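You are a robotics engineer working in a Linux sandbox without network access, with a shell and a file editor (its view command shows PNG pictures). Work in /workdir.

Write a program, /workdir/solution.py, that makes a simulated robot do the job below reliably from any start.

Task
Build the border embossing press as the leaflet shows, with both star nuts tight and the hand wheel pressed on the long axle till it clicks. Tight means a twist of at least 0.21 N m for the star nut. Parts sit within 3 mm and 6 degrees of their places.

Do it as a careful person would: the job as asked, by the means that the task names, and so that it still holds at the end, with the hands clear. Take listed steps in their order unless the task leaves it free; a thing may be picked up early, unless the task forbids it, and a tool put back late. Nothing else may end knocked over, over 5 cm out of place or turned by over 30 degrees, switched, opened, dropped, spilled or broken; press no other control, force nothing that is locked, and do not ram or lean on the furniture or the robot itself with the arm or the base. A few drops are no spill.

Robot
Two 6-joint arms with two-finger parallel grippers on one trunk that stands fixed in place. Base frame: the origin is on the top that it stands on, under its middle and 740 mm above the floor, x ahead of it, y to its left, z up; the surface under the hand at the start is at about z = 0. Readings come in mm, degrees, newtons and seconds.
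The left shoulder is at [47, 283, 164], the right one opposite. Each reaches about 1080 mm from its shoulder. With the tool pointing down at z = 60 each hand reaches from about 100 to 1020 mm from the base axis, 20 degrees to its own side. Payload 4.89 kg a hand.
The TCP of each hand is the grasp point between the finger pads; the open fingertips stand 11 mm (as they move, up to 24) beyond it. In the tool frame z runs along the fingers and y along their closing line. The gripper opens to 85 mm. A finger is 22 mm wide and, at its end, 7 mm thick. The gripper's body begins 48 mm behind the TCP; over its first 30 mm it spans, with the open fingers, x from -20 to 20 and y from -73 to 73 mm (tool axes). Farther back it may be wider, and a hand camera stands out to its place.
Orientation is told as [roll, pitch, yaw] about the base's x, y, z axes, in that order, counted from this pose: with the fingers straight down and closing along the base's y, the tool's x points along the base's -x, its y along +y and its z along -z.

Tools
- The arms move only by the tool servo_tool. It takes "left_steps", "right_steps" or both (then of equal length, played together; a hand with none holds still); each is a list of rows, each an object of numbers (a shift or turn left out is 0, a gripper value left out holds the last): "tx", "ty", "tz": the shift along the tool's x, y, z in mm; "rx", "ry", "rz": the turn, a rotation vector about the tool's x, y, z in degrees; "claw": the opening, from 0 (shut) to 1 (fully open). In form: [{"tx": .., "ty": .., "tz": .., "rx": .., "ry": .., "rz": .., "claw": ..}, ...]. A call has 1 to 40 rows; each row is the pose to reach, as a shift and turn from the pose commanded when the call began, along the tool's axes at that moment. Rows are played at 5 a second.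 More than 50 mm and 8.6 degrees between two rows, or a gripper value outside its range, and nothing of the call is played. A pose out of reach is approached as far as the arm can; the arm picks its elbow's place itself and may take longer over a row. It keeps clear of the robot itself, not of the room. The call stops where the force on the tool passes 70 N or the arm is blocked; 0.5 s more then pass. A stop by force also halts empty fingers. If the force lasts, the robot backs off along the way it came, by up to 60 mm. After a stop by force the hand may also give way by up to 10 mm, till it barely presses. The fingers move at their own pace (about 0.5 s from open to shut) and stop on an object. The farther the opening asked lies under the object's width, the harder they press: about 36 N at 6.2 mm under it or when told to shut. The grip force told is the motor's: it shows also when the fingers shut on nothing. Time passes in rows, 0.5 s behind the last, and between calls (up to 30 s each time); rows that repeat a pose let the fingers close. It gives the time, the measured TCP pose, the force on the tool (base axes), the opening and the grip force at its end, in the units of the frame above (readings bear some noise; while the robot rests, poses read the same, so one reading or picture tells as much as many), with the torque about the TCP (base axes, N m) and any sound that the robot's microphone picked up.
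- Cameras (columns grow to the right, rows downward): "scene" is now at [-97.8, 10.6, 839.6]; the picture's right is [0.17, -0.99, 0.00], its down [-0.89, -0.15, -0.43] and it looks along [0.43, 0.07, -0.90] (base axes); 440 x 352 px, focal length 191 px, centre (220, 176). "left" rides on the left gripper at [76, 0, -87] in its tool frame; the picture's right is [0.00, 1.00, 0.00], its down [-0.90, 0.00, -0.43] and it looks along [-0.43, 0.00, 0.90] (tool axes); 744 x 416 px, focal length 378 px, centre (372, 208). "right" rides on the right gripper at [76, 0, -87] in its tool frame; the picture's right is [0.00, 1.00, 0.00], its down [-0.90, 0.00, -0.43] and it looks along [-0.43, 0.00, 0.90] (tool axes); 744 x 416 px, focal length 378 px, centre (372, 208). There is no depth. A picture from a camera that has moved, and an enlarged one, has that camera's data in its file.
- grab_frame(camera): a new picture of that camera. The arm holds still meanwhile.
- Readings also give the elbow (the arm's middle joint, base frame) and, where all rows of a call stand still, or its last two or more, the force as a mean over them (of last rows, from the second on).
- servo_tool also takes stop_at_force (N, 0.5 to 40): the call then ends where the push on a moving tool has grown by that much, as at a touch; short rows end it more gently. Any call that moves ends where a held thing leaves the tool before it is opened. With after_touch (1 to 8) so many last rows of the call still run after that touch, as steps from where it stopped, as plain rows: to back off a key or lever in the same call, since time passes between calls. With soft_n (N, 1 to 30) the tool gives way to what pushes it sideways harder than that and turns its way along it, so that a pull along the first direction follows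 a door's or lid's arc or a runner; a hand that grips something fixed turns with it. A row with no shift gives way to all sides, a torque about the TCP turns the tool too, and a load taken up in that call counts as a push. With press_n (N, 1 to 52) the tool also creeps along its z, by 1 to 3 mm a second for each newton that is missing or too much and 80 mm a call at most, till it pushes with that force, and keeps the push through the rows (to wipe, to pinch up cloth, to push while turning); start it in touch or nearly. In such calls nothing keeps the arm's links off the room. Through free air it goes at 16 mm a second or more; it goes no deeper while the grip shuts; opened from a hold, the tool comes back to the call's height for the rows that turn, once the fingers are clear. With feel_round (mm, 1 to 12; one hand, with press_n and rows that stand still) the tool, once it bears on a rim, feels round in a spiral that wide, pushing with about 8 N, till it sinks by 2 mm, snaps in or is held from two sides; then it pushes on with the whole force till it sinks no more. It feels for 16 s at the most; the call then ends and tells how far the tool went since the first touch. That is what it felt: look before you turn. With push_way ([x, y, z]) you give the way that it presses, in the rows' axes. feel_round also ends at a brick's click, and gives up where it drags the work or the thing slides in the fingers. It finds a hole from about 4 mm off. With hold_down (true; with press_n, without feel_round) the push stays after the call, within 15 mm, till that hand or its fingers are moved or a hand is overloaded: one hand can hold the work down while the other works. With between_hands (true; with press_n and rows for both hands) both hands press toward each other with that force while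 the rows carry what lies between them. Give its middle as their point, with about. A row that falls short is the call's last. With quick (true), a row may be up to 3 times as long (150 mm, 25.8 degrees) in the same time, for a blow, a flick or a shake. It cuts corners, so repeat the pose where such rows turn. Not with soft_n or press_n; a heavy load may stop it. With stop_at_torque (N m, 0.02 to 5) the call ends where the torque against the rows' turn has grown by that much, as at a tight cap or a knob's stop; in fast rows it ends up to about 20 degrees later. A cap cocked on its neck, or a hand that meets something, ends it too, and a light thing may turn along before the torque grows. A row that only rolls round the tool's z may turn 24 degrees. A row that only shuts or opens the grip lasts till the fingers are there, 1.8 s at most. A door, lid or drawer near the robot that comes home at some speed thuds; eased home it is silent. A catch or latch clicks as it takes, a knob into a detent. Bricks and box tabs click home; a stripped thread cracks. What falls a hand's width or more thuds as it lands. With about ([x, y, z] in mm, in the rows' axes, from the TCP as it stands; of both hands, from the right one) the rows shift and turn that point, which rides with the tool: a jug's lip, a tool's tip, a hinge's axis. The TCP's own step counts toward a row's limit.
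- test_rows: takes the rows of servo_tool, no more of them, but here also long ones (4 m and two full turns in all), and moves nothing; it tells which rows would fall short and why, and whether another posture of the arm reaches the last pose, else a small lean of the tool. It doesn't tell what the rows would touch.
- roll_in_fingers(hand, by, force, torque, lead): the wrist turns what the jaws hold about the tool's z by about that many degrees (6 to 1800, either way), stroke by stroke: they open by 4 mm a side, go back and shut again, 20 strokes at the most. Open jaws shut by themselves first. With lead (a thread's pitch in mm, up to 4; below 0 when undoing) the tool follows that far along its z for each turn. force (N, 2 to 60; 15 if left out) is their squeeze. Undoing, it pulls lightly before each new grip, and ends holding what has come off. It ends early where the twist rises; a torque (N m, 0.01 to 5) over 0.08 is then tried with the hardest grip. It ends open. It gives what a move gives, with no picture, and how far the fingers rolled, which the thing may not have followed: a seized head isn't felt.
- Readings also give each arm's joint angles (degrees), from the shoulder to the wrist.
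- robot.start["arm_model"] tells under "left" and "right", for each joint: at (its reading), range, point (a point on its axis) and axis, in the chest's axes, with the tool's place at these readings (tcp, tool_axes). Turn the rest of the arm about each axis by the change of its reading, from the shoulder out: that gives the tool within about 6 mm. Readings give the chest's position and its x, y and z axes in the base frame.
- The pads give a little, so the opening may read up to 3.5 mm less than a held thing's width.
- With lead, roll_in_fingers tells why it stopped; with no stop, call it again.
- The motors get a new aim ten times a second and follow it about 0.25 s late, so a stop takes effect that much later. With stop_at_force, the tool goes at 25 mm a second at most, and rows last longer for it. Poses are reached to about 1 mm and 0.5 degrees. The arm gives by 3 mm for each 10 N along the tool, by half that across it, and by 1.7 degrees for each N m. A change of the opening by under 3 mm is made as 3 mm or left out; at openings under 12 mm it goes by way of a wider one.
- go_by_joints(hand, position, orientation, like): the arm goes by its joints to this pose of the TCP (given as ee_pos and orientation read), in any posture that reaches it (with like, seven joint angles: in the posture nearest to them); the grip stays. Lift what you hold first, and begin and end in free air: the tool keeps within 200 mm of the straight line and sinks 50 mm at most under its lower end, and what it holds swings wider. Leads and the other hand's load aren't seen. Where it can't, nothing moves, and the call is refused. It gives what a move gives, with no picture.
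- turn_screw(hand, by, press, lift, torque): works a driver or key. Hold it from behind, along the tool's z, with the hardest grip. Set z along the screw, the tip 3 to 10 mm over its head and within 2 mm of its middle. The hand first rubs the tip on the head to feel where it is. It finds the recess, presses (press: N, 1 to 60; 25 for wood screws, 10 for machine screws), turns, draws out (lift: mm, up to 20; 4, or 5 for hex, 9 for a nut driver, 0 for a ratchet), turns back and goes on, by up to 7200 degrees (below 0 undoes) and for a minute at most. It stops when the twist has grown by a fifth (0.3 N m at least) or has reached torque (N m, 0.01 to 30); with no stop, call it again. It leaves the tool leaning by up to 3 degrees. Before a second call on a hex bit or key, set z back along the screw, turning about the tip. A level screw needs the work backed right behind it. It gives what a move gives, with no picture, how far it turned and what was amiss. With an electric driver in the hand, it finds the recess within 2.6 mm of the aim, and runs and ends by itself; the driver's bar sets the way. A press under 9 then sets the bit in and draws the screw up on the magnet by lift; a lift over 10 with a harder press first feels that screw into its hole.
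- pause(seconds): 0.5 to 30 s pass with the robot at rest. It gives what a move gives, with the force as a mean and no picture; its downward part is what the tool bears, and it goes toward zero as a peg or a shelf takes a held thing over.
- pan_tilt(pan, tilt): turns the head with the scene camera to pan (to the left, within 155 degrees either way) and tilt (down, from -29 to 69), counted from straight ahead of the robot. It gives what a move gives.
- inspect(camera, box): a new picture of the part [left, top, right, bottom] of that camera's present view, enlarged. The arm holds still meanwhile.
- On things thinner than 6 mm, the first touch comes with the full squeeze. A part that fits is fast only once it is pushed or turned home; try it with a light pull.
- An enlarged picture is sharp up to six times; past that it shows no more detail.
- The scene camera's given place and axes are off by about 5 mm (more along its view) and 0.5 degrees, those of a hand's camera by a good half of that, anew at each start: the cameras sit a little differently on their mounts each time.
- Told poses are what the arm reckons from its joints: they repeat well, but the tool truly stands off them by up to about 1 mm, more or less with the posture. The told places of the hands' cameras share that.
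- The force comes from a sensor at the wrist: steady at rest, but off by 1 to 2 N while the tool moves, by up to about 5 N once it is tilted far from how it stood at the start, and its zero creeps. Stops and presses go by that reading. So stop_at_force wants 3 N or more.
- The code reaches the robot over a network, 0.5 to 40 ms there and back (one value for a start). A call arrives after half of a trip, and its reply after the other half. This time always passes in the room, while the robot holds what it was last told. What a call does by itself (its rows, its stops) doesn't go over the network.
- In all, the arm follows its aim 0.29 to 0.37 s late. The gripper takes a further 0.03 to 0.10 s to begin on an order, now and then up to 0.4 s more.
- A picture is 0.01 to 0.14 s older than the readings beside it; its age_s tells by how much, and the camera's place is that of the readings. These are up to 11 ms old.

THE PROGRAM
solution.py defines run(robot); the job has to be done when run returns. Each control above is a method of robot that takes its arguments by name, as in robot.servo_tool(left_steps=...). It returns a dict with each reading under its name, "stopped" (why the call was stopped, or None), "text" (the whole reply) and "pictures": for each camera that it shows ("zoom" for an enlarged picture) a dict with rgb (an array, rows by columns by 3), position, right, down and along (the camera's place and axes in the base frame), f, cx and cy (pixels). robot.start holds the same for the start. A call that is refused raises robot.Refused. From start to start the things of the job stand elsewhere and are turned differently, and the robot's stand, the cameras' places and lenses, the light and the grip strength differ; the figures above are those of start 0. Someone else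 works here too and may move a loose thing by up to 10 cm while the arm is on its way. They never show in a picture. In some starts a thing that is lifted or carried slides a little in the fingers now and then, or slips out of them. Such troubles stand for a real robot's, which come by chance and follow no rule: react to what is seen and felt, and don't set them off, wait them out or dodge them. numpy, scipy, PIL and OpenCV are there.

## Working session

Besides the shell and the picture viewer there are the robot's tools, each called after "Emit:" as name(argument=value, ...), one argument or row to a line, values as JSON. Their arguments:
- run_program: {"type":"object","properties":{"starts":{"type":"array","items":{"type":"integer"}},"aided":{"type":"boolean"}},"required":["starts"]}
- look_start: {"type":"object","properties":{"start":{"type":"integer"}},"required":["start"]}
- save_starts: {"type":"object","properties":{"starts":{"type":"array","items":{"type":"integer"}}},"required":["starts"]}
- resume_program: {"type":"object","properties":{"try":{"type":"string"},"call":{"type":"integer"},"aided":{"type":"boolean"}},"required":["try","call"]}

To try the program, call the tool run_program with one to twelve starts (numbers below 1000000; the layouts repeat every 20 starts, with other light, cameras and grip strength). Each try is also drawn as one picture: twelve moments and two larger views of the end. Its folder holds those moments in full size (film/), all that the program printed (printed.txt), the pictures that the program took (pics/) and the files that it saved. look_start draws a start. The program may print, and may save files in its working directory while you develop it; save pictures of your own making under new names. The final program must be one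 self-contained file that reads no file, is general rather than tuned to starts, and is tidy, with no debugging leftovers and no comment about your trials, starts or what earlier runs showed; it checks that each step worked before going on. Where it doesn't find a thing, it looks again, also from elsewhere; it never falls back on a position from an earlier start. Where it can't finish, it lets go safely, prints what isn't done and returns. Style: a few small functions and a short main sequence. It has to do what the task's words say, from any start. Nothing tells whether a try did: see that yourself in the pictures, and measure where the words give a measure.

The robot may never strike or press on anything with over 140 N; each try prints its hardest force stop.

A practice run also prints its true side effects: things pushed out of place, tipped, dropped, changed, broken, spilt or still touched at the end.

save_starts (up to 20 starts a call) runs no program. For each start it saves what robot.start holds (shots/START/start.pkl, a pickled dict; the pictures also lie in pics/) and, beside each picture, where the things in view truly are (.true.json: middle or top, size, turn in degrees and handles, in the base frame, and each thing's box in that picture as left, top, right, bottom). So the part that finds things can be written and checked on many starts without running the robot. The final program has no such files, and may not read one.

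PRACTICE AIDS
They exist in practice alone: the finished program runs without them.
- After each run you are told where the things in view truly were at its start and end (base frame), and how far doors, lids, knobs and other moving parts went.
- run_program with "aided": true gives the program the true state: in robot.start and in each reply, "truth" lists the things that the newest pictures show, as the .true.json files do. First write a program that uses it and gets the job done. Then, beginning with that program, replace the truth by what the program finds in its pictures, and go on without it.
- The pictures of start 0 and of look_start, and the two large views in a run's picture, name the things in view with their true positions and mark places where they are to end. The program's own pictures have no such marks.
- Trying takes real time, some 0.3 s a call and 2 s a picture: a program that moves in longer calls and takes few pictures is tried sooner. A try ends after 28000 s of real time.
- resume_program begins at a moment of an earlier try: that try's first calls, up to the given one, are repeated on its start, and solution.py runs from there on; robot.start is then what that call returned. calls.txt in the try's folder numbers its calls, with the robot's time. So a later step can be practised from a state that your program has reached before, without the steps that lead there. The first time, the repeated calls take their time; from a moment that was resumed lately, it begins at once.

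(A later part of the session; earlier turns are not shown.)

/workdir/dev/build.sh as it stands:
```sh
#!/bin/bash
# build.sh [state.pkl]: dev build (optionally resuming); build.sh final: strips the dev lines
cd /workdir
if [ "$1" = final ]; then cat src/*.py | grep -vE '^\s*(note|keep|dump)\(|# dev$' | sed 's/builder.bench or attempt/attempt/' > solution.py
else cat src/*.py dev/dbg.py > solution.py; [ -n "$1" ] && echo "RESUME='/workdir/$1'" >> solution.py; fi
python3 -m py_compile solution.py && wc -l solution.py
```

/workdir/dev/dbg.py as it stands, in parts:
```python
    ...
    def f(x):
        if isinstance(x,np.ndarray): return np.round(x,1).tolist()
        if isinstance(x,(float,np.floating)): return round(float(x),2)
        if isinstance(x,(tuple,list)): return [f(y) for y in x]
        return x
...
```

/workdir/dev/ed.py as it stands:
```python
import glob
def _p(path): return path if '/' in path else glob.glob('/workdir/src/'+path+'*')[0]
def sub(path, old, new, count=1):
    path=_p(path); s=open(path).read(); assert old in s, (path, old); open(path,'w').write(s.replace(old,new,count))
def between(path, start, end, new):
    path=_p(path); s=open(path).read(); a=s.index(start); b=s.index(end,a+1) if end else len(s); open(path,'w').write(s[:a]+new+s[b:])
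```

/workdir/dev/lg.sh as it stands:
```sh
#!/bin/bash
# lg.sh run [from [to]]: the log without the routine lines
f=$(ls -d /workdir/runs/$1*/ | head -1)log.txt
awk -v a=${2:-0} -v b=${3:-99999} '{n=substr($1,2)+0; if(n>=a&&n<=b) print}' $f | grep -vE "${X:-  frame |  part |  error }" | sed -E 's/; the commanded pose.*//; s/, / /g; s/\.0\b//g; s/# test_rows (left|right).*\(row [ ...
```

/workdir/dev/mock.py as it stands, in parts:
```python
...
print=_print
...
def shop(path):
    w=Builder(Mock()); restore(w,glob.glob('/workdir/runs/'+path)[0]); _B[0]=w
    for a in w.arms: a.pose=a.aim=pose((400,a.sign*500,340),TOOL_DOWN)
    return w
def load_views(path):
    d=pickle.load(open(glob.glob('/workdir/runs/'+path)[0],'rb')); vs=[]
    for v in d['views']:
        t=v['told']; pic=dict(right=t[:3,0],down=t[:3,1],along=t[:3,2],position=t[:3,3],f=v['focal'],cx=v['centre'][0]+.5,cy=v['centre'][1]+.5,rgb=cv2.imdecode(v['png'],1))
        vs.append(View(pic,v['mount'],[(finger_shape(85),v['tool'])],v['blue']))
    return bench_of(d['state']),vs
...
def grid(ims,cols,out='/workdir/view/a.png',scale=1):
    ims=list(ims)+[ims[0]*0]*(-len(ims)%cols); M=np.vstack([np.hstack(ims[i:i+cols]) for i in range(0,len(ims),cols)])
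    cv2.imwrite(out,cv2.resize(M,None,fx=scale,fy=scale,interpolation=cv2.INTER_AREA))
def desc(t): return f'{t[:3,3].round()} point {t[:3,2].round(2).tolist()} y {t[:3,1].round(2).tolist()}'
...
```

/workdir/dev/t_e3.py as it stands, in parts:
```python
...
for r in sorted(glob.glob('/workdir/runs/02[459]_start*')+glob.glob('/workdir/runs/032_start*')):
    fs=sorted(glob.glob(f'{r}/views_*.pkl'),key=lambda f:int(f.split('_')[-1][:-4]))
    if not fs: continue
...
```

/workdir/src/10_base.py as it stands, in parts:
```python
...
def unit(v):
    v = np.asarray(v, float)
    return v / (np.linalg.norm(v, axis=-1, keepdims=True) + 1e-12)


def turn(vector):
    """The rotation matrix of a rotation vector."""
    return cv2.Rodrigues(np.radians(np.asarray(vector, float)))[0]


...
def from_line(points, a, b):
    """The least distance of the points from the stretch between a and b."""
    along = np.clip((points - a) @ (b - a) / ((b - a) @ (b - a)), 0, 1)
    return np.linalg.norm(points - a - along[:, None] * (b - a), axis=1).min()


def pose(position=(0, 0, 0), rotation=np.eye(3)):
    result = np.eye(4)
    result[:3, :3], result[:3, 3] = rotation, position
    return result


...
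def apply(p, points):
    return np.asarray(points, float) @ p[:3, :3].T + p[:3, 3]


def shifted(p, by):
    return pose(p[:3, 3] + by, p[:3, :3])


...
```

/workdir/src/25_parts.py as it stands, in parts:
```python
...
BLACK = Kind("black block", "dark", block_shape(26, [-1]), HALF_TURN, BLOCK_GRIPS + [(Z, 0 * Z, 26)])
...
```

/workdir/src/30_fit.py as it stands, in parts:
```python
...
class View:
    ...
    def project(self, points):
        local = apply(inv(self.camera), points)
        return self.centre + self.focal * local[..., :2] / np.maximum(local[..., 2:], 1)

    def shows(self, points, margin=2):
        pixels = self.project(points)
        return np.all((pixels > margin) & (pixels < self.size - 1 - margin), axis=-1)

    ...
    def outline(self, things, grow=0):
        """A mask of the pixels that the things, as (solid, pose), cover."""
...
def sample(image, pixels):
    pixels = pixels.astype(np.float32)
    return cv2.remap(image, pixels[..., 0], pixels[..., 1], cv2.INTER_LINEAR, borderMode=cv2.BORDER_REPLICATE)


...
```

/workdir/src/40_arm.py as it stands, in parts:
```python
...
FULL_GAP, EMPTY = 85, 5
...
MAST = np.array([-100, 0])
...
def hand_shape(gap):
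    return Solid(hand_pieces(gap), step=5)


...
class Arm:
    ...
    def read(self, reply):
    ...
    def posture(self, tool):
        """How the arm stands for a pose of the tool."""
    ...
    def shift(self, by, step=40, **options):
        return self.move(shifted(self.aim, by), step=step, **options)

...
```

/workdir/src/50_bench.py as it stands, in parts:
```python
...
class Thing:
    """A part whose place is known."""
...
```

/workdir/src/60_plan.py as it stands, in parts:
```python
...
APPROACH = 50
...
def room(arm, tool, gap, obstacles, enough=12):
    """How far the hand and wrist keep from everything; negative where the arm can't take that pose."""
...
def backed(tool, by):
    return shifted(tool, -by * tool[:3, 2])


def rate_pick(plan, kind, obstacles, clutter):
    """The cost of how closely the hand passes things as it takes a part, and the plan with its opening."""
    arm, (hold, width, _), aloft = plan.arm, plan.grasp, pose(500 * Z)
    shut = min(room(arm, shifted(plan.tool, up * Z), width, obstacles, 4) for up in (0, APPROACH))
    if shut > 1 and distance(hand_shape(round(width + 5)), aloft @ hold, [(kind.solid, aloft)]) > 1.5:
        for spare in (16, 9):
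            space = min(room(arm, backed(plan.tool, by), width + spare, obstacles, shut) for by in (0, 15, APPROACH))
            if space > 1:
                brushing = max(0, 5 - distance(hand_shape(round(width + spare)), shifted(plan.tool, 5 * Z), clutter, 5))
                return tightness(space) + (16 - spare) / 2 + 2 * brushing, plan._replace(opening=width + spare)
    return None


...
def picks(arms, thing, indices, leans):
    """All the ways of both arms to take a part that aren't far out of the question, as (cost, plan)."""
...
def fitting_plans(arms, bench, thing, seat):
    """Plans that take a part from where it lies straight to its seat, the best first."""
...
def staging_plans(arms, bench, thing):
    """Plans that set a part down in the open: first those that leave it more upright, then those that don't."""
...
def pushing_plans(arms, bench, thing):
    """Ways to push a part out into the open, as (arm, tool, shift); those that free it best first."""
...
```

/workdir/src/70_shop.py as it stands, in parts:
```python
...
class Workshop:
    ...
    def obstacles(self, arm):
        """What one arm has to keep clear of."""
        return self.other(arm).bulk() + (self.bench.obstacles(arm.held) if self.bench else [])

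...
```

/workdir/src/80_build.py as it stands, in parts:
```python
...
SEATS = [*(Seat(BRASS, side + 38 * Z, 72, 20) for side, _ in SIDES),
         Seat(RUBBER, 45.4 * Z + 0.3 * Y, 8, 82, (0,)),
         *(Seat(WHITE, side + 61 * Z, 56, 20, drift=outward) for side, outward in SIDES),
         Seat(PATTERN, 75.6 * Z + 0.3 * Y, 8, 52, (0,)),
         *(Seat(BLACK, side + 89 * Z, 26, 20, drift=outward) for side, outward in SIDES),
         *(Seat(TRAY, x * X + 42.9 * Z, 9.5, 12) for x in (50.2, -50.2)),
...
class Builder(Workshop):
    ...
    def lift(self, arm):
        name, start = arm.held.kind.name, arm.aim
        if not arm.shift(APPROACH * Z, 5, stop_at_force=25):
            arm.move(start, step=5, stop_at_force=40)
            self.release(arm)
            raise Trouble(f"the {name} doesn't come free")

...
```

```bash
cd /workdir; W=220 dev/lg.sh 039_start106 465 520 | head -50; cat > /tmp/t.py <<'E'
exec(open('/workdir/dev/mock.py').read())
w=shop('039_start106/views_475.pkl'); b=w.bench
print([ (t.kind.name,t.pose[:3,3].round(),bool(t.seat)) for t in b.things])
t=Thing(BLACK,pose((151.8,-357.8,11),turn((51,-89,-91)))); b.things.append(t)
print(t.pose.round(2))
import itertools
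seat=SEATS[7]
print(len(list(itertools.islice(fitting_plans(w.arms,b,t,seat),3))), len(list(itertools.islice(staging_plans(w.arms,b,t),3))), len(list(itertools.islice(pushing_plans(w.arms,b,t),3))))
arm=w.arms[1]
def terms(self,tool):
        pointing = tool[:3, 2]
        wrist = tool[:3, 3] - 242 * pointing
        dx, dy = (wrist - self.foot)[:2]
        heading = np.arctan2(dy, dx) + self.sign * np.arcsin(min(1, 134 / np.hypot(dx, dy)))
        ahead, left = np.array([[np.cos(heading), np.sin(heading), 0], [-np.sin(heading), np.cos(heading), 0]])
        outward, aside = unit(np.cross(pointing, left)), self.sign * left
        twist = np.degrees(np.arctan2(np.cross(outward, tool[:3, 0]) @ pointing, -outward @ tool[:3, 0]))
        knee, shoulder = wrist - 100 * outward, self.foot - 137 * aside
        span = np.linalg.norm(knee - shoulder)
        lean = (np.arctan2((knee - shoulder) @ ahead, (knee - shoulder)[2])
                - np.arccos(min(1, (425 ** 2 + span ** 2 - 392 ** 2) / (2 * 425 * span))))
        elbow = shoulder + 425 * (np.sin(lean) * ahead + np.cos(lean) * Z)
        hand = apply(tool, hand_shape(FULL_GAP).corners)
        return np.array([span - 158, 790 - span, 166 - abs(twist), np.linalg.norm(elbow[:2] - MAST) - 150,
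                    from_line(hand, shoulder, elbow) - 95, from_line(hand, self.foot, self.foot * (1, 1, 0)) - 115,from_line(hand, self.foot, self.foot -80*Z) - 115,
                    from_line(hand, elbow + 130 * aside, knee + 126 * aside) - 88])
rows=[]
for c,p in picks([arm],t,range(3),range(0,360,15)):
    tm=terms(arm,p.tool); rows.append((min(np.delete(tm,5)),min(tm),tm,p))
rows.sort(key=lambda r:-r[0])
for r in rows[:400:25]: print(r[2],desc(r[3].tool))
E
OMP_NUM_THREADS=1 python3 /tmp/t.py
```

```text
[465] PRINT Hitch: the black block has slipped.
[466] missing ['black block']
[475] found black block 0.8 [151.8 -357.8 11] [51 -89 -91]
[480] examined black block 1 0.97 [0.1 0.2 -1.1]
[480] PRINT Hitch: the black block can't be taken as it lies.
[485] examined black block 1 0.96 [-0.1 -0.2 -0.1]
[485] PRINT Hitch: the black block can't be taken as it lies.
[490] examined black block 1 0.95 [-0.2 0.1 0.1]
[490] PRINT Hitch: the black block can't be taken as it lies.
[495] examined black block 1 0.97 [-0.2 -0.6 -0.5]
[495] PRINT Hitch: the black block can't be taken as it lies.
[500] examined black block 1 0.97 [0.5 0.5 0.1]
[500] PRINT Hitch: the black block can't be taken as it lies.
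[505] examined black block 1 0.97 [0.1 0.1 0.1]
[505] PRINT Hitch: the black block can't be taken as it lies.
[510] examined black block 1 0.97 [-0.2 -0.6 -0.6]
[510] PRINT Hitch: the black block can't be taken as it lies.
[515] examined black block 1 0.96 [0.1 0.5 0.6]
[515] PRINT Hitch: the black block can't be taken as it lies.
[520] examined black block 1 0.97 [-0.2 -0.4 -0.7]
[520] PRINT Hitch: the black block can't be taken as it lies.
[('feed tray', array([493., 414.,  35.]), False), ('feed tray', array([ 398., -307.,   34.]), False), ('white block', array([405.,  -4.,  70.]), True), ('white block', array([405., 103.,  69.]), True), ('star nut', array([ 566., -217.,   11.]), False), ('black block', array([405., 103.,  97.]), True), ('top plate', array([ 490., -175.,   22.]), False), ('hand wheel', array([ 300., -294.,   33.]), False), ('star nut', array([528., -75.,  17.]), False), ('rubber roller', array([404.,  50.,  54.]), True), ('brass block', array([404., 103.,  47.]), True), ('brass block', array([405.,  -3.,  46.]), True), ('pattern roller', array([405.,  50.,  84.]), True)]
[[  -0.5    0.    -0.9  151.8]
 [  -0.9   -0.     0.5 -357.8]
 [   0.     1.     0.    11. ]
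 [   0.     0.     0.     1. ]]
0 0 0
[109.9 522.1 147.8 160.8  72.1  -1.6  13.4  10.7] [ 166. -333.   18.] point [-0.44, -0.75, -0.49] y [-0.87, 0.49, 0.03]
[ 55.8 576.2  14.6 163.7  47.8  -7.9   7.7  30.5] [ 164. -338.   23.] point [-0.37, -0.61, -0.7] y [0.87, -0.49, -0.03]
[105.1 526.9 147.4 160.4  64.5  -7.2   5.6   9.4] [ 164. -338.   24.] point [-0.44, -0.75, -0.49] y [-0.87, 0.49, 0.03]
[100.1 531.9   4.8 161.8  66.9 -10.5   5.8  27. ] [ 162. -340.   18.] point [-0.44, -0.75, -0.49] y [0.87, -0.49, -0.03]
[106.4 525.6   4.4 160.7  68.1  -5.3   9.   27.9] [ 165. -336.   21.] point [-0.44, -0.75, -0.49] y [0.87, -0.49, -0.03]
[  5.3 626.7  27.7 176.8   9.6 -11.2   4.   38.5] [ 162. -341.   28.] point [-0.28, -0.43, -0.86] y [0.87, -0.49, -0.03]
[ 93.7 538.3   5.1 163.   65.9 -15.8   2.8  26.2] [ 159. -345.   15.] point [-0.44, -0.75, -0.49] y [0.87, -0.49, -0.03]
[ 45.6 586.4  15.5 163.7  42.9 -16.4   1.7  29.2] [ 159. -345.   20.] point [-0.37, -0.61, -0.7] y [0.87, -0.49, -0.03]
[ 54.7 577.3  15.1 165.5  40.8 -12.    0.6  29.9] [ 162. -341.   30.] point [-0.37, -0.61, -0.7] y [0.87, -0.49, -0.03]
[ 52.5 579.5 136.8 165.3  40.4 -13.4   0.    5.5] [ 161. -343.   28.] point [-0.37, -0.61, -0.7] y [-0.87, 0.49, 0.03]
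[ 97.4 534.6   5.  161.1  59.8 -14.4  -1.   26.3] [ 160. -344.   25.] point [-0.44, -0.75, -0.49] y [0.87, -0.49, -0.03]
[ 95.2 536.8 146.9 161.4  59.5 -16.2  -2.1   7.3] [ 159. -345.   24.] point [-0.44, -0.75, -0.49] y [-0.87, 0.49, 0.03]
[ 53.1 578.9  15.4 166.4  37.2 -14.8  -3.1  29.4] [ 160. -344.   33.] point [-0.37, -0.61, -0.7] y [0.87, -0.49, -0.03]
[  1.8 630.2  29.1 178.6   1.7 -18.   -4.   37.8] [ 159. -347.   32.] point [-0.28, -0.43, -0.86] y [0.87, -0.49, -0.03]
[ 46.6 585.4  15.9 165.5  36.1 -19.1  -5.   28.8] [ 158. -347.   28.] point [-0.37, -0.61, -0.7] y [0.87, -0.49, -0.03]
[ 86.6 545.4 146.4 162.7  58.4 -23.1  -6.1   5.6] [ 156. -351.   20.] point [-0.44, -0.75, -0.49] y [-0.87, 0.49, 0.03]
```

```bash
cd /workdir; python3 - <<'E'
exec(open('dev/ed.py').read())
sub('40',"from_line(hand, self.foot, self.foot * (1, 1, 0)) - 115","from_line(hand, self.foot, self.foot - 80 * Z) - 115")
E
sed -i '/^arm=w.arms/,$d' /tmp/t.py; cat >> /tmp/t.py <<'E'
for p in itertools.islice(staging_plans(w.arms,b,t),5): print(desc(p.tool),desc(p.goal),p.opening)
E
OMP_NUM_THREADS=1 python3 /tmp/t.py; dev/build.sh runs/039_start106/views_475.pkl; sed -n 470,478p runs/039_start106/calls.txt
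```

```text
[('feed tray', array([493., 414.,  35.]), False), ('feed tray', array([ 398., -307.,   34.]), False), ('white block', array([405.,  -4.,  70.]), True), ('white block', array([405., 103.,  69.]), True), ('star nut', array([ 566., -217.,   11.]), False), ('black block', array([405., 103.,  97.]), True), ('top plate', array([ 490., -175.,   22.]), False), ('hand wheel', array([ 300., -294.,   33.]), False), ('star nut', array([528., -75.,  17.]), False), ('rubber roller', array([404.,  50.,  54.]), True), ('brass block', array([404., 103.,  47.]), True), ('brass block', array([405.,  -3.,  46.]), True), ('pattern roller', array([405.,  50.,  84.]), True)]
[[  -0.5    0.    -0.9  151.8]
 [  -0.9   -0.     0.5 -357.8]
 [   0.     1.     0.    11. ]
 [   0.     0.     0.     1. ]]
0 0 0
2063 solution.py
470 804.3 s test_rows
471 806.0 s servo_tool
472 806.0 s grab_frame
473 806.1 s test_rows
474 807.8 s servo_tool
475 807.8 s grab_frame
476 809.8 s test_rows
477 814.4 s servo_tool
478 814.4 s inspect
```

```bash
cd /workdir; sed -i '/^for p in itertools/,$d' /tmp/t.py; cat >> /tmp/t.py <<'E'
arm=w.arms[1]; obs=b.obstacles(t); rows=[]
for c,p in picks([arm],t,range(3),range(0,360,15)):
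    if arm.posture(p.tool).slack>0:
        wd=p.grasp.width
        rows.append((wd,[round(room(arm,shifted(p.tool,up*Z),wd,obs,12),1) for up in (0,50)],[round(room(arm,backed(p.tool,by),wd+9,obs,12),1) for by in (0,15,50)],[round(arm.posture(backed(p.tool,by)).slack) for by in (0,15,50)],desc(p.tool)))
for r in rows[::4]: print(*r)
print([ (round(s.radius),p[:3,3].round()) for s,p in obs[:7]])
E
OMP_NUM_THREADS=1 python3 /tmp/t.py | tail -n +7
```

```text
26 [np.float64(7.9), np.float64(-12.5)] [np.float64(8.4), 12, 12] [0, 2, 13] [ 161. -342.   34.] point [-0.28, -0.43, -0.86] y [0.87, -0.49, -0.03]
26 [np.float64(2.4), np.float64(-10.9)] [np.float64(3.0), 12, 12] [4, 5, 15] [ 162. -341.   28.] point [-0.28, -0.43, -0.86] y [0.87, -0.49, -0.03]
26 [np.float64(6.7), np.float64(-10.6)] [np.float64(7.1), 12, 12] [1, 7, 14] [ 163. -340.   31.] point [-0.37, -0.61, -0.7] y [-0.87, 0.49, 0.03]
26 [np.float64(1.0), np.float64(-4.8)] [np.float64(1.4), np.float64(11.9), 12] [8, 10, 15] [ 165. -335.   25.] point [-0.37, -0.61, -0.7] y [-0.87, 0.49, 0.03]
26 [np.float64(2.4), np.float64(-9.1)] [np.float64(2.9), 12, 12] [4, 9, 14] [ 163. -339.   27.] point [-0.37, -0.61, -0.7] y [-0.87, 0.49, 0.03]
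26 [np.float64(3.9), np.float64(-13.4)] [np.float64(4.4), 12, 12] [0, 5, 13] [ 161. -343.   28.] point [-0.37, -0.61, -0.7] y [-0.87, 0.49, 0.03]
26 [np.float64(-1.8), np.float64(-7.4)] [np.float64(-1.4), np.float64(9.1), 12] [7, 9, 14] [ 164. -338.   23.] point [-0.37, -0.61, -0.7] y [-0.87, 0.49, 0.03]
26 [np.float64(-3.2), np.float64(-8.7)] [np.float64(-2.8), np.float64(7.7), 12] [6, 9, 14] [ 163. -339.   21.] point [-0.37, -0.61, -0.7] y [-0.87, 0.49, 0.03]
26 [np.float64(-4.6), np.float64(-10.0)] [np.float64(-4.2), np.float64(6.3), 12] [4, 9, 14] [ 162. -340.   20.] point [-0.37, -0.61, -0.7] y [-0.87, 0.49, 0.03]
26 [np.float64(-6.0), np.float64(-11.2)] [np.float64(-5.6), np.float64(4.9), 12] [3, 8, 13] [ 161. -341.   18.] point [-0.37, -0.61, -0.7] y [-0.87, 0.49, 0.03]
26 [np.float64(-5.9), np.float64(-16.8)] [np.float64(-5.5), np.float64(5.0), 12] [1, 5, 12] [ 159. -346.   18.] point [-0.37, -0.61, -0.7] y [0.87, -0.49, -0.03]
26 [np.float64(-10.2), np.float64(-14.8)] [np.float64(-9.7), np.float64(0.7), 12] [5, 9, 12] [ 159. -345.   14.] point [-0.37, -0.61, -0.7] y [0.87, -0.49, -0.03]
26 [np.float64(3.7), np.float64(-5.4)] [np.float64(4.0), np.float64(8.2), np.float64(11.9)] [7, 13, 18] [ 165. -336.   25.] point [-0.44, -0.75, -0.49] y [-0.87, 0.49, 0.03]
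26 [np.float64(7.2), np.float64(-7.4)] [np.float64(7.5), np.float64(10.3), np.float64(11.1)] [4, 12, 18] [ 164. -338.   29.] point [-0.44, -0.75, -0.49] y [-0.87, 0.49, 0.03]
26 [np.float64(10.7), np.float64(-9.4)] [np.float64(11.0), np.float64(11.7), 12] [0, 10, 18] [ 163. -340.   32.] point [-0.44, -0.75, -0.49] y [-0.87, 0.49, 0.03]
26 [np.float64(-0.7), np.float64(-5.0)] [np.float64(-0.5), np.float64(6.6), np.float64(9.7)] [9, 13, 18] [ 165. -336.   21.] point [-0.44, -0.75, -0.49] y [-0.87, 0.49, 0.03]
26 [np.float64(-4.2), np.float64(-2.8)] [np.float64(-4.0), np.float64(3.4), np.float64(8.2)] [10, 13, 19] [ 165. -334.   17.] point [-0.44, -0.75, -0.49] y [-0.87, 0.49, 0.03]
26 [np.float64(-1.7), np.float64(-6.7)] [np.float64(-1.4), np.float64(5.9), np.float64(9.1)] [8, 12, 18] [ 164. -337.   20.] point [-0.44, -0.75, -0.49] y [-0.87, 0.49, 0.03]
26 [np.float64(-5.2), np.float64(-4.4)] [np.float64(-4.9), np.float64(2.4), np.float64(8.2)] [10, 13, 18] [ 165. -336.   16.] point [-0.44, -0.75, -0.49] y [-0.87, 0.49, 0.03]
26 [np.float64(-2.7), np.float64(-8.3)] [np.float64(-2.4), np.float64(4.9), np.float64(8.5)] [7, 12, 18] [ 163. -339.   19.] point [-0.44, -0.75, -0.49] y [-0.87, 0.49, 0.03]
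26 [np.float64(-6.2), np.float64(-6.0)] [np.float64(-5.9), np.float64(1.4), np.float64(7.5)] [10, 12, 18] [ 164. -337.   15.] point [-0.44, -0.75, -0.49] y [-0.87, 0.49, 0.03]
26 [np.float64(-3.7), np.float64(-10.0)] [np.float64(-3.4), np.float64(3.9), np.float64(8.5)] [6, 12, 17] [ 162. -340.   18.] point [-0.44, -0.75, -0.49] y [-0.87, 0.49, 0.03]
26 [np.float64(-1.2), np.float64(-13.9)] [np.float64(-0.9), np.float64(6.4), np.float64(8.9)] [1, 10, 17] [ 160. -344.   20.] point [-0.44, -0.75, -0.49] y [-0.87, 0.49, 0.03]
26 [np.float64(-8.1), np.float64(-9.2)] [np.float64(-7.9), np.float64(-0.5), np.float64(6.6)] [8, 12, 18] [ 162. -340.   13.] point [-0.44, -0.75, -0.49] y [-0.87, 0.49, 0.03]
26 [np.float64(-5.6), np.float64(-13.2)] [np.float64(-5.3), np.float64(2.0), np.float64(6.8)] [4, 11, 17] [ 160. -343.   16.] point [-0.44, -0.75, -0.49] y [-0.87, 0.49, 0.03]
26 [np.float64(-6.6), np.float64(-14.8)] [np.float64(-6.3), np.float64(1.0), np.float64(6.6)] [3, 10, 17] [ 159. -345.   15.] point [-0.44, -0.75, -0.49] y [-0.87, 0.49, 0.03]
26 [np.float64(-7.6), np.float64(-16.4)] [np.float64(-7.3), np.float64(0.0), np.float64(6.6)] [2, 10, 16] [ 158. -346.   14.] point [-0.44, -0.75, -0.49] y [-0.87, 0.49, 0.03]
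26 [np.float64(-8.5), np.float64(-18.0)] [np.float64(-8.3), np.float64(-1.0), np.float64(6.6)] [1, 8, 16] [ 157. -348.   13.] point [-0.44, -0.75, -0.49] y [-0.87, 0.49, 0.03]
26 [np.float64(5.8), np.float64(-9.0)] [np.float64(6.4), 12, 12] [4, 6, 17] [ 163. -339.   32.] point [-0.28, -0.43, -0.86] y [0.87, -0.49, -0.03]
26 [np.float64(0.7), np.float64(-11.7)] [np.float64(1.3), 12, 12] [3, 5, 15] [ 161. -342.   27.] point [-0.28, -0.43, -0.86] y [0.87, -0.49, -0.03]
26 [np.float64(3.8), np.float64(-7.7)] [np.float64(4.3), 12, 12] [5, 11, 11] [ 164. -338.   28.] point [-0.37, -0.61, -0.7] y [0.87, -0.49, -0.03]
26 [np.float64(5.3), np.float64(-12.0)] [np.float64(5.7), 12, 12] [1, 6, 12] [ 162. -341.   30.] point [-0.37, -0.61, -0.7] y [0.87, -0.49, -0.03]
26 [np.float64(-0.4), np.float64(-6.1)] [np.float64(0.0), np.float64(10.5), 12] [8, 13, 11] [ 164. -336.   24.] point [-0.37, -0.61, -0.7] y [0.87, -0.49, -0.03]
26 [np.float64(1.0), np.float64(-10.4)] [np.float64(1.5), np.float64(11.9), 12] [4, 9, 12] [ 162. -340.   25.] point [-0.37, -0.61, -0.7] y [0.87, -0.49, -0.03]
26 [np.float64(-0.4), np.float64(-11.7)] [np.float64(0.1), np.float64(10.5), 12] [3, 8, 12] [ 162. -341.   24.] point [-0.37, -0.61, -0.7] y [0.87, -0.49, -0.03]
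26 [np.float64(-1.7), np.float64(-13.1)] [np.float64(-1.3), np.float64(9.2), 12] [3, 8, 12] [ 161. -343.   23.] point [-0.37, -0.61, -0.7] y [0.87, -0.49, -0.03]
26 [np.float64(-3.1), np.float64(-14.3)] [np.float64(-2.7), np.float64(7.8), 12] [2, 7, 12] [ 160. -344.   21.] point [-0.37, -0.61, -0.7] y [0.87, -0.49, -0.03]
26 [np.float64(-4.5), np.float64(-15.6)] [np.float64(-4.1), np.float64(6.4), 12] [2, 6, 12] [ 159. -345.   20.] point [-0.37, -0.61, -0.7] y [0.87, -0.49, -0.03]
26 [np.float64(-8.8), np.float64(-13.6)] [np.float64(-8.4), np.float64(2.1), 12] [5, 9, 12] [ 160. -344.   16.] point [-0.37, -0.61, -0.7] y [0.87, -0.49, -0.03]
26 [np.float64(-8.7), np.float64(-19.2)] [np.float64(-8.3), np.float64(2.2), 12] [0, 4, 12] [ 157. -349.   16.] point [-0.37, -0.61, -0.7] y [0.87, -0.49, -0.03]
26 [np.float64(-21.5), np.float64(-1.6)] [np.float64(-21.5), np.float64(-14.2), np.float64(-4.2)] [4, 4, 2] [ 166. -333.   23.] point [-0.44, -0.75, -0.49] y [0.87, -0.49, -0.03]
26 [np.float64(-19.0), np.float64(-5.4)] [np.float64(-19.0), np.float64(-11.7), np.float64(-3.5)] [4, 4, 2] [ 165. -336.   25.] point [-0.44, -0.75, -0.49] y [0.87, -0.49, -0.03]
26 [np.float64(-15.5), np.float64(-7.4)] [np.float64(-15.5), np.float64(-8.2), np.float64(-0.0)] [4, 4, 2] [ 164. -338.   29.] point [-0.44, -0.75, -0.49] y [0.87, -0.49, -0.03]
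26 [np.float64(-12.0), np.float64(-9.4)] [np.float64(-12.0), np.float64(-4.7), np.float64(3.4)] [0, 4, 2] [ 163. -340.   32.] point [-0.44, -0.75, -0.49] y [0.87, -0.49, -0.03]
26 [np.float64(-23.5), np.float64(-5.0)] [np.float64(-23.5), np.float64(-16.2), np.float64(-4.4)] [4, 4, 2] [ 165. -336.   21.] point [-0.44, -0.75, -0.49] y [0.87, -0.49, -0.03]
26 [np.float64(-27.0), np.float64(-2.8)] [np.float64(-27.0), np.float64(-19.6), np.float64(-4.2)] [4, 4, 2] [ 165. -334.   17.] point [-0.44, -0.75, -0.49] y [0.87, -0.49, -0.03]
26 [np.float64(-24.4), np.float64(-6.7)] [np.float64(-24.4), np.float64(-17.1), np.float64(-4.2)] [5, 4, 2] [ 164. -337.   20.] point [-0.44, -0.75, -0.49] y [0.87, -0.49, -0.03]
26 [np.float64(-27.9), np.float64(-4.4)] [np.float64(-27.9), np.float64(-20.6), np.float64(-4.5)] [4, 4, 2] [ 165. -336.   16.] point [-0.44, -0.75, -0.49] y [0.87, -0.49, -0.03]
26 [np.float64(-25.4), np.float64(-8.3)] [np.float64(-25.4), np.float64(-18.1), np.float64(-4.3)] [5, 4, 2] [ 163. -339.   19.] point [-0.44, -0.75, -0.49] y [0.87, -0.49, -0.03]
26 [np.float64(-28.9), np.float64(-6.0)] [np.float64(-28.9), np.float64(-21.6), np.float64(-4.5)] [5, 4, 2] [ 164. -337.   15.] point [-0.44, -0.75, -0.49] y [0.87, -0.49, -0.03]
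26 [np.float64(-26.4), np.float64(-10.0)] [np.float64(-26.4), np.float64(-19.1), np.float64(-4.5)] [5, 4, 2] [ 162. -340.   18.] point [-0.44, -0.75, -0.49] y [0.87, -0.49, -0.03]
26 [np.float64(-23.9), np.float64(-13.9)] [np.float64(-23.9), np.float64(-16.6), np.float64(-4.3)] [1, 4, 3] [ 160. -344.   20.] point [-0.44, -0.75, -0.49] y [0.87, -0.49, -0.03]
26 [np.float64(-30.9), np.float64(-9.2)] [np.float64(-30.9), np.float64(-23.5), np.float64(-6.5)] [5, 4, 2] [ 162. -340.   13.] point [-0.44, -0.75, -0.49] y [0.87, -0.49, -0.03]
26 [np.float64(-28.3), np.float64(-13.2)] [np.float64(-28.3), np.float64(-21.0), np.float64(-4.1)] [4, 4, 3] [ 160. -343.   16.] point [-0.44, -0.75, -0.49] y [0.87, -0.49, -0.03]
26 [np.float64(-29.3), np.float64(-14.8)] [np.float64(-29.3), np.float64(-22.0), np.float64(-4.9)] [3, 4, 3] [ 159. -345.   15.] point [-0.44, -0.75, -0.49] y [0.87, -0.49, -0.03]
26 [np.float64(-30.3), np.float64(-16.4)] [np.float64(-30.3), np.float64(-23.0), np.float64(-5.9)] [2, 4, 3] [ 158. -346.   14.] point [-0.44, -0.75, -0.49] y [0.87, -0.49, -0.03]
26 [np.float64(-31.3), np.float64(-18.0)] [np.float64(-31.3), np.float64(-24.0), np.float64(-6.9)] [1, 5, 3] [ 157. -348.   13.] point [-0.44, -0.75, -0.49] y [0.87, -0.49, -0.03]
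[(424, array([384.,  50.,   9.])), (1288, array([  -0., -710.,   -0.])), (1288, array([  0., 810.,   0.])), (1288, array([762.,   0.,   0.])), (182, array([ 60., 420., 164.])), (182, array([  60., -420.,  164.])), (339, array([672.,  62.,   0.]))]
```

```bash
cd /workdir; python3 - <<'E'
exec(open('dev/ed.py').read())
sub('60','''def rate_pick(''','''def lift_way(arm, tool):
    """The shift that lifts a part: straight up, or back along the tool where the arm is too cramped for that."""
    return APPROACH * (Z if arm.posture(shifted(tool, APPROACH * Z)).slack > 0 else -tool[:3, 2])


def rate_pick(''')
sub('60','''    shut = min(room(arm, shifted(plan.tool, up * Z), width, obstacles, 4) for up in (0, APPROACH))
''','''    shut = min(room(arm, shifted(plan.tool, by), width, obstacles, 4) for by in (0, lift_way(arm, plan.tool)))
''')
sub('80','arm.shift(APPROACH * Z, 5, stop_at_force=25)','arm.shift(lift_way(arm, start), 5, stop_at_force=25)')
E
sed -i '/^arm=w.arms/,$d' /tmp/t.py; cat >> /tmp/t.py <<'E'
for p in itertools.islice(staging_plans(w.arms,b,t),5): print(desc(p.tool),desc(p.goal),p.opening)
E
OMP_NUM_THREADS=1 python3 /tmp/t.py | tail -n +6; dev/build.sh runs/039_start106/views_475.pkl
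```

```text
0 3 0
[ 163. -339.   32.] point [-0.28, -0.43, -0.86] y [0.87, -0.49, -0.03] [ 378. -110.   20.] point [1.0, -0.0, 0.0] y [0.0, 0.0, -1.0] 42
[ 163. -339.   32.] point [-0.28, -0.43, -0.86] y [0.87, -0.49, -0.03] [ 378. -110.   20.] point [1.0, -0.0, 0.0] y [-0.0, 0.0, 1.0] 42
[ 161. -343.   32.] point [-0.28, -0.43, -0.86] y [0.87, -0.49, -0.03] [ 378. -110.   20.] point [0.5, -0.87, 0.0] y [0.0, -0.0, -1.0] 42
[ 161. -343.   32.] point [-0.28, -0.43, -0.86] y [0.87, -0.49, -0.03] [ 378. -110.   20.] point [0.5, -0.87, 0.0] y [-0.0, 0.0, 1.0] 42
[ 161. -342.   34.] point [-0.28, -0.43, -0.86] y [0.87, -0.49, -0.03] [ 378. -110.   20.] point [0.5, -0.87, 0.0] y [0.0, -0.0, -1.0] 42
2068 solution.py
```

Emit:
resume_program(
  try="runs/039_start106",
  call=475,
)

```text
start 106: the program ran to its end; ended at 1919 s after 406 calls; force stops 0; side effects: none; picture: runs/040_start106/film.png
truly, at the start (base frame, mm): white block middle [248.0, 215.0, 24.0], turned -106.0 degrees; black block middle [287.0, 339.0, 22.0], turned -126.0 degrees; black block middle [237.0, -399.0, 13.0], turned -140.0 degrees; rubber roller middle [490.0, 256.0, 24.0], turned 180.0 degrees; pattern roller middle [420.0, 265.0, 24.0], turned -180.0 degrees; top plate middle [490.0, -175.0, 21.0], turned -90.0 degrees; feed tray middle [399.0, -307.0, 34.0], turned -170.0 degrees; feed tray middle [495.0, 414.0, 34.0], turned 176.0 degrees; hand wheel middle [301.0, -294.0, 32.0], turned -141.0 degrees; star nut middle [528.0, -76.0, 17.0], turned 168.0 degrees; star nut middle [565.0, -217.0, 13.0], turned -108.0 degrees; press leaflet middle [672.0, 62.0, 133.0], turned -90.0 degrees; press frame middle [405.0, 50.0, 70.0], turned -90.0 degrees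; napkin middle [431.0, 611.0, 27.0], its own corners [[329.0, 717.0, 45.0], [367.0, 580.0, 0.0], [522.0, 515.0, 8.0], [581.0, 596.0, 15.0]], 23% lying open; blue project board middle [385.0, 50.0, 9.0], turned -90.0 degrees
truly, at the end (base frame, mm): brass block middle [404.0, 104.0, 47.0], turned 90.0 degrees; brass block middle [405.0, -3.0, 47.0], turned -90.0 degrees; white block middle [405.0, 104.0, 70.0], turned -90.0 degrees; white block middle [405.0, -3.0, 70.0], turned 90.0 degrees; black block middle [405.0, 103.0, 98.0], turned -90.0 degrees; black block middle [404.0, -2.0, 98.0], turned -90.0 degrees; rubber roller middle [405.0, 43.0, 55.0], turned 0.0 degrees; pattern roller middle [405.0, 51.0, 85.0], turned 180.0 degrees; top plate middle [404.0, 50.0, 116.0], turned -90.0 degrees; feed tray middle [454.0, 51.0, 52.0], turned -90.0 degrees; feed tray middle [355.0, 50.0, 52.0], turned 90.0 degrees; hand wheel middle [405.0, -26.0, 55.0], turned -180.0 degrees; star nut middle [424.0, 103.0, 128.0], turned 3.0 degrees; star nut middle [385.0, -3.0, 128.0], turned 7.0 degrees; napkin middle [431.0, 611.0, 27.0], its own corners [[329.0, 717.0, 45.0], [367.0, 580.0, 0.0], [522.0, 515.0, 8.0], [581.0, 596.0, 15.0]], 23% lying open; gold ribbon reel middle [696.0, -554.0, 30.0], turned 90.0 degrees
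The press is built.
```

```bash
cd /workdir; awk 'length>120{print FILENAME": "FNR": "length}' src/*.py
```

```text
src/35_search.py: 67: 122
src/50_bench.py: 92: 126
src/50_bench.py: 161: 123
src/50_bench.py: 163: 136
src/50_bench.py: 172: 122
src/60_plan.py: 64: 123
src/70_shop.py: 58: 124
src/70_shop.py: 168: 126
src/80_build.py: 57: 192
src/80_build.py: 308: 138
```

```bash
cd /workdir; cat > /tmp/t.py <<'E'
exec(open('/workdir/dev/mock.py').read())
import re
best={}
for d in sorted(glob.glob('/workdir/runs/0[23]*_start*')):
    n=int(d.split('start')[1]); vs=sorted(glob.glob(d+'/views_*.pkl'),key=lambda f:int(f.split('_')[-1][:-4]))
    if vs and int(vs[0].split('_')[-1][:-4])<90: best[n%20]=vs[0]
ims=[]
for k in sorted(best):
    try: b,vs=load_views(best[k][len('/workdir/runs/'):])
    except Exception as e: print(k,e); continue
    P=b.fixed[-1][1]
    u,v=np.meshgrid(np.linspace(215,-215,430),np.linspace(1,0,280))
    pts=apply(P,np.dstack([-96.5*(1-v),u,265*v]))
    out=np.zeros((280,430,3),np.uint8); sc=np.zeros((280,430))
    for w in vs:
        px=w.project(pts); cov=w.outline(w.hand,3).astype(np.float32)
        ok=w.shows(pts)&(sample(cov,px)<.5)
        n=P[:3,:3]@unit([-265,0,96.5]); s=ok*(unit(w.eye-pts)@n)/np.linalg.norm(w.eye-pts,axis=-1)
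        im=sample(w.rgb,px); m=s>sc; out[m]=im[m]; sc[m]=s[m]
    out=out[:,:,::-1].copy(); cv2.putText(out,str(k),(5,20),0,.7,(0,0,255),2); ims.append(out)
print(sorted(best)); grid(ims,4)
E
OMP_NUM_THREADS=1 python3 /tmp/t.py
```

```text
[0, 1, 2, 3, 4, 5, 6, 7, 8, 9, 10, 11, 12, 13, 14, 15, 16, 17, 18, 19]
```

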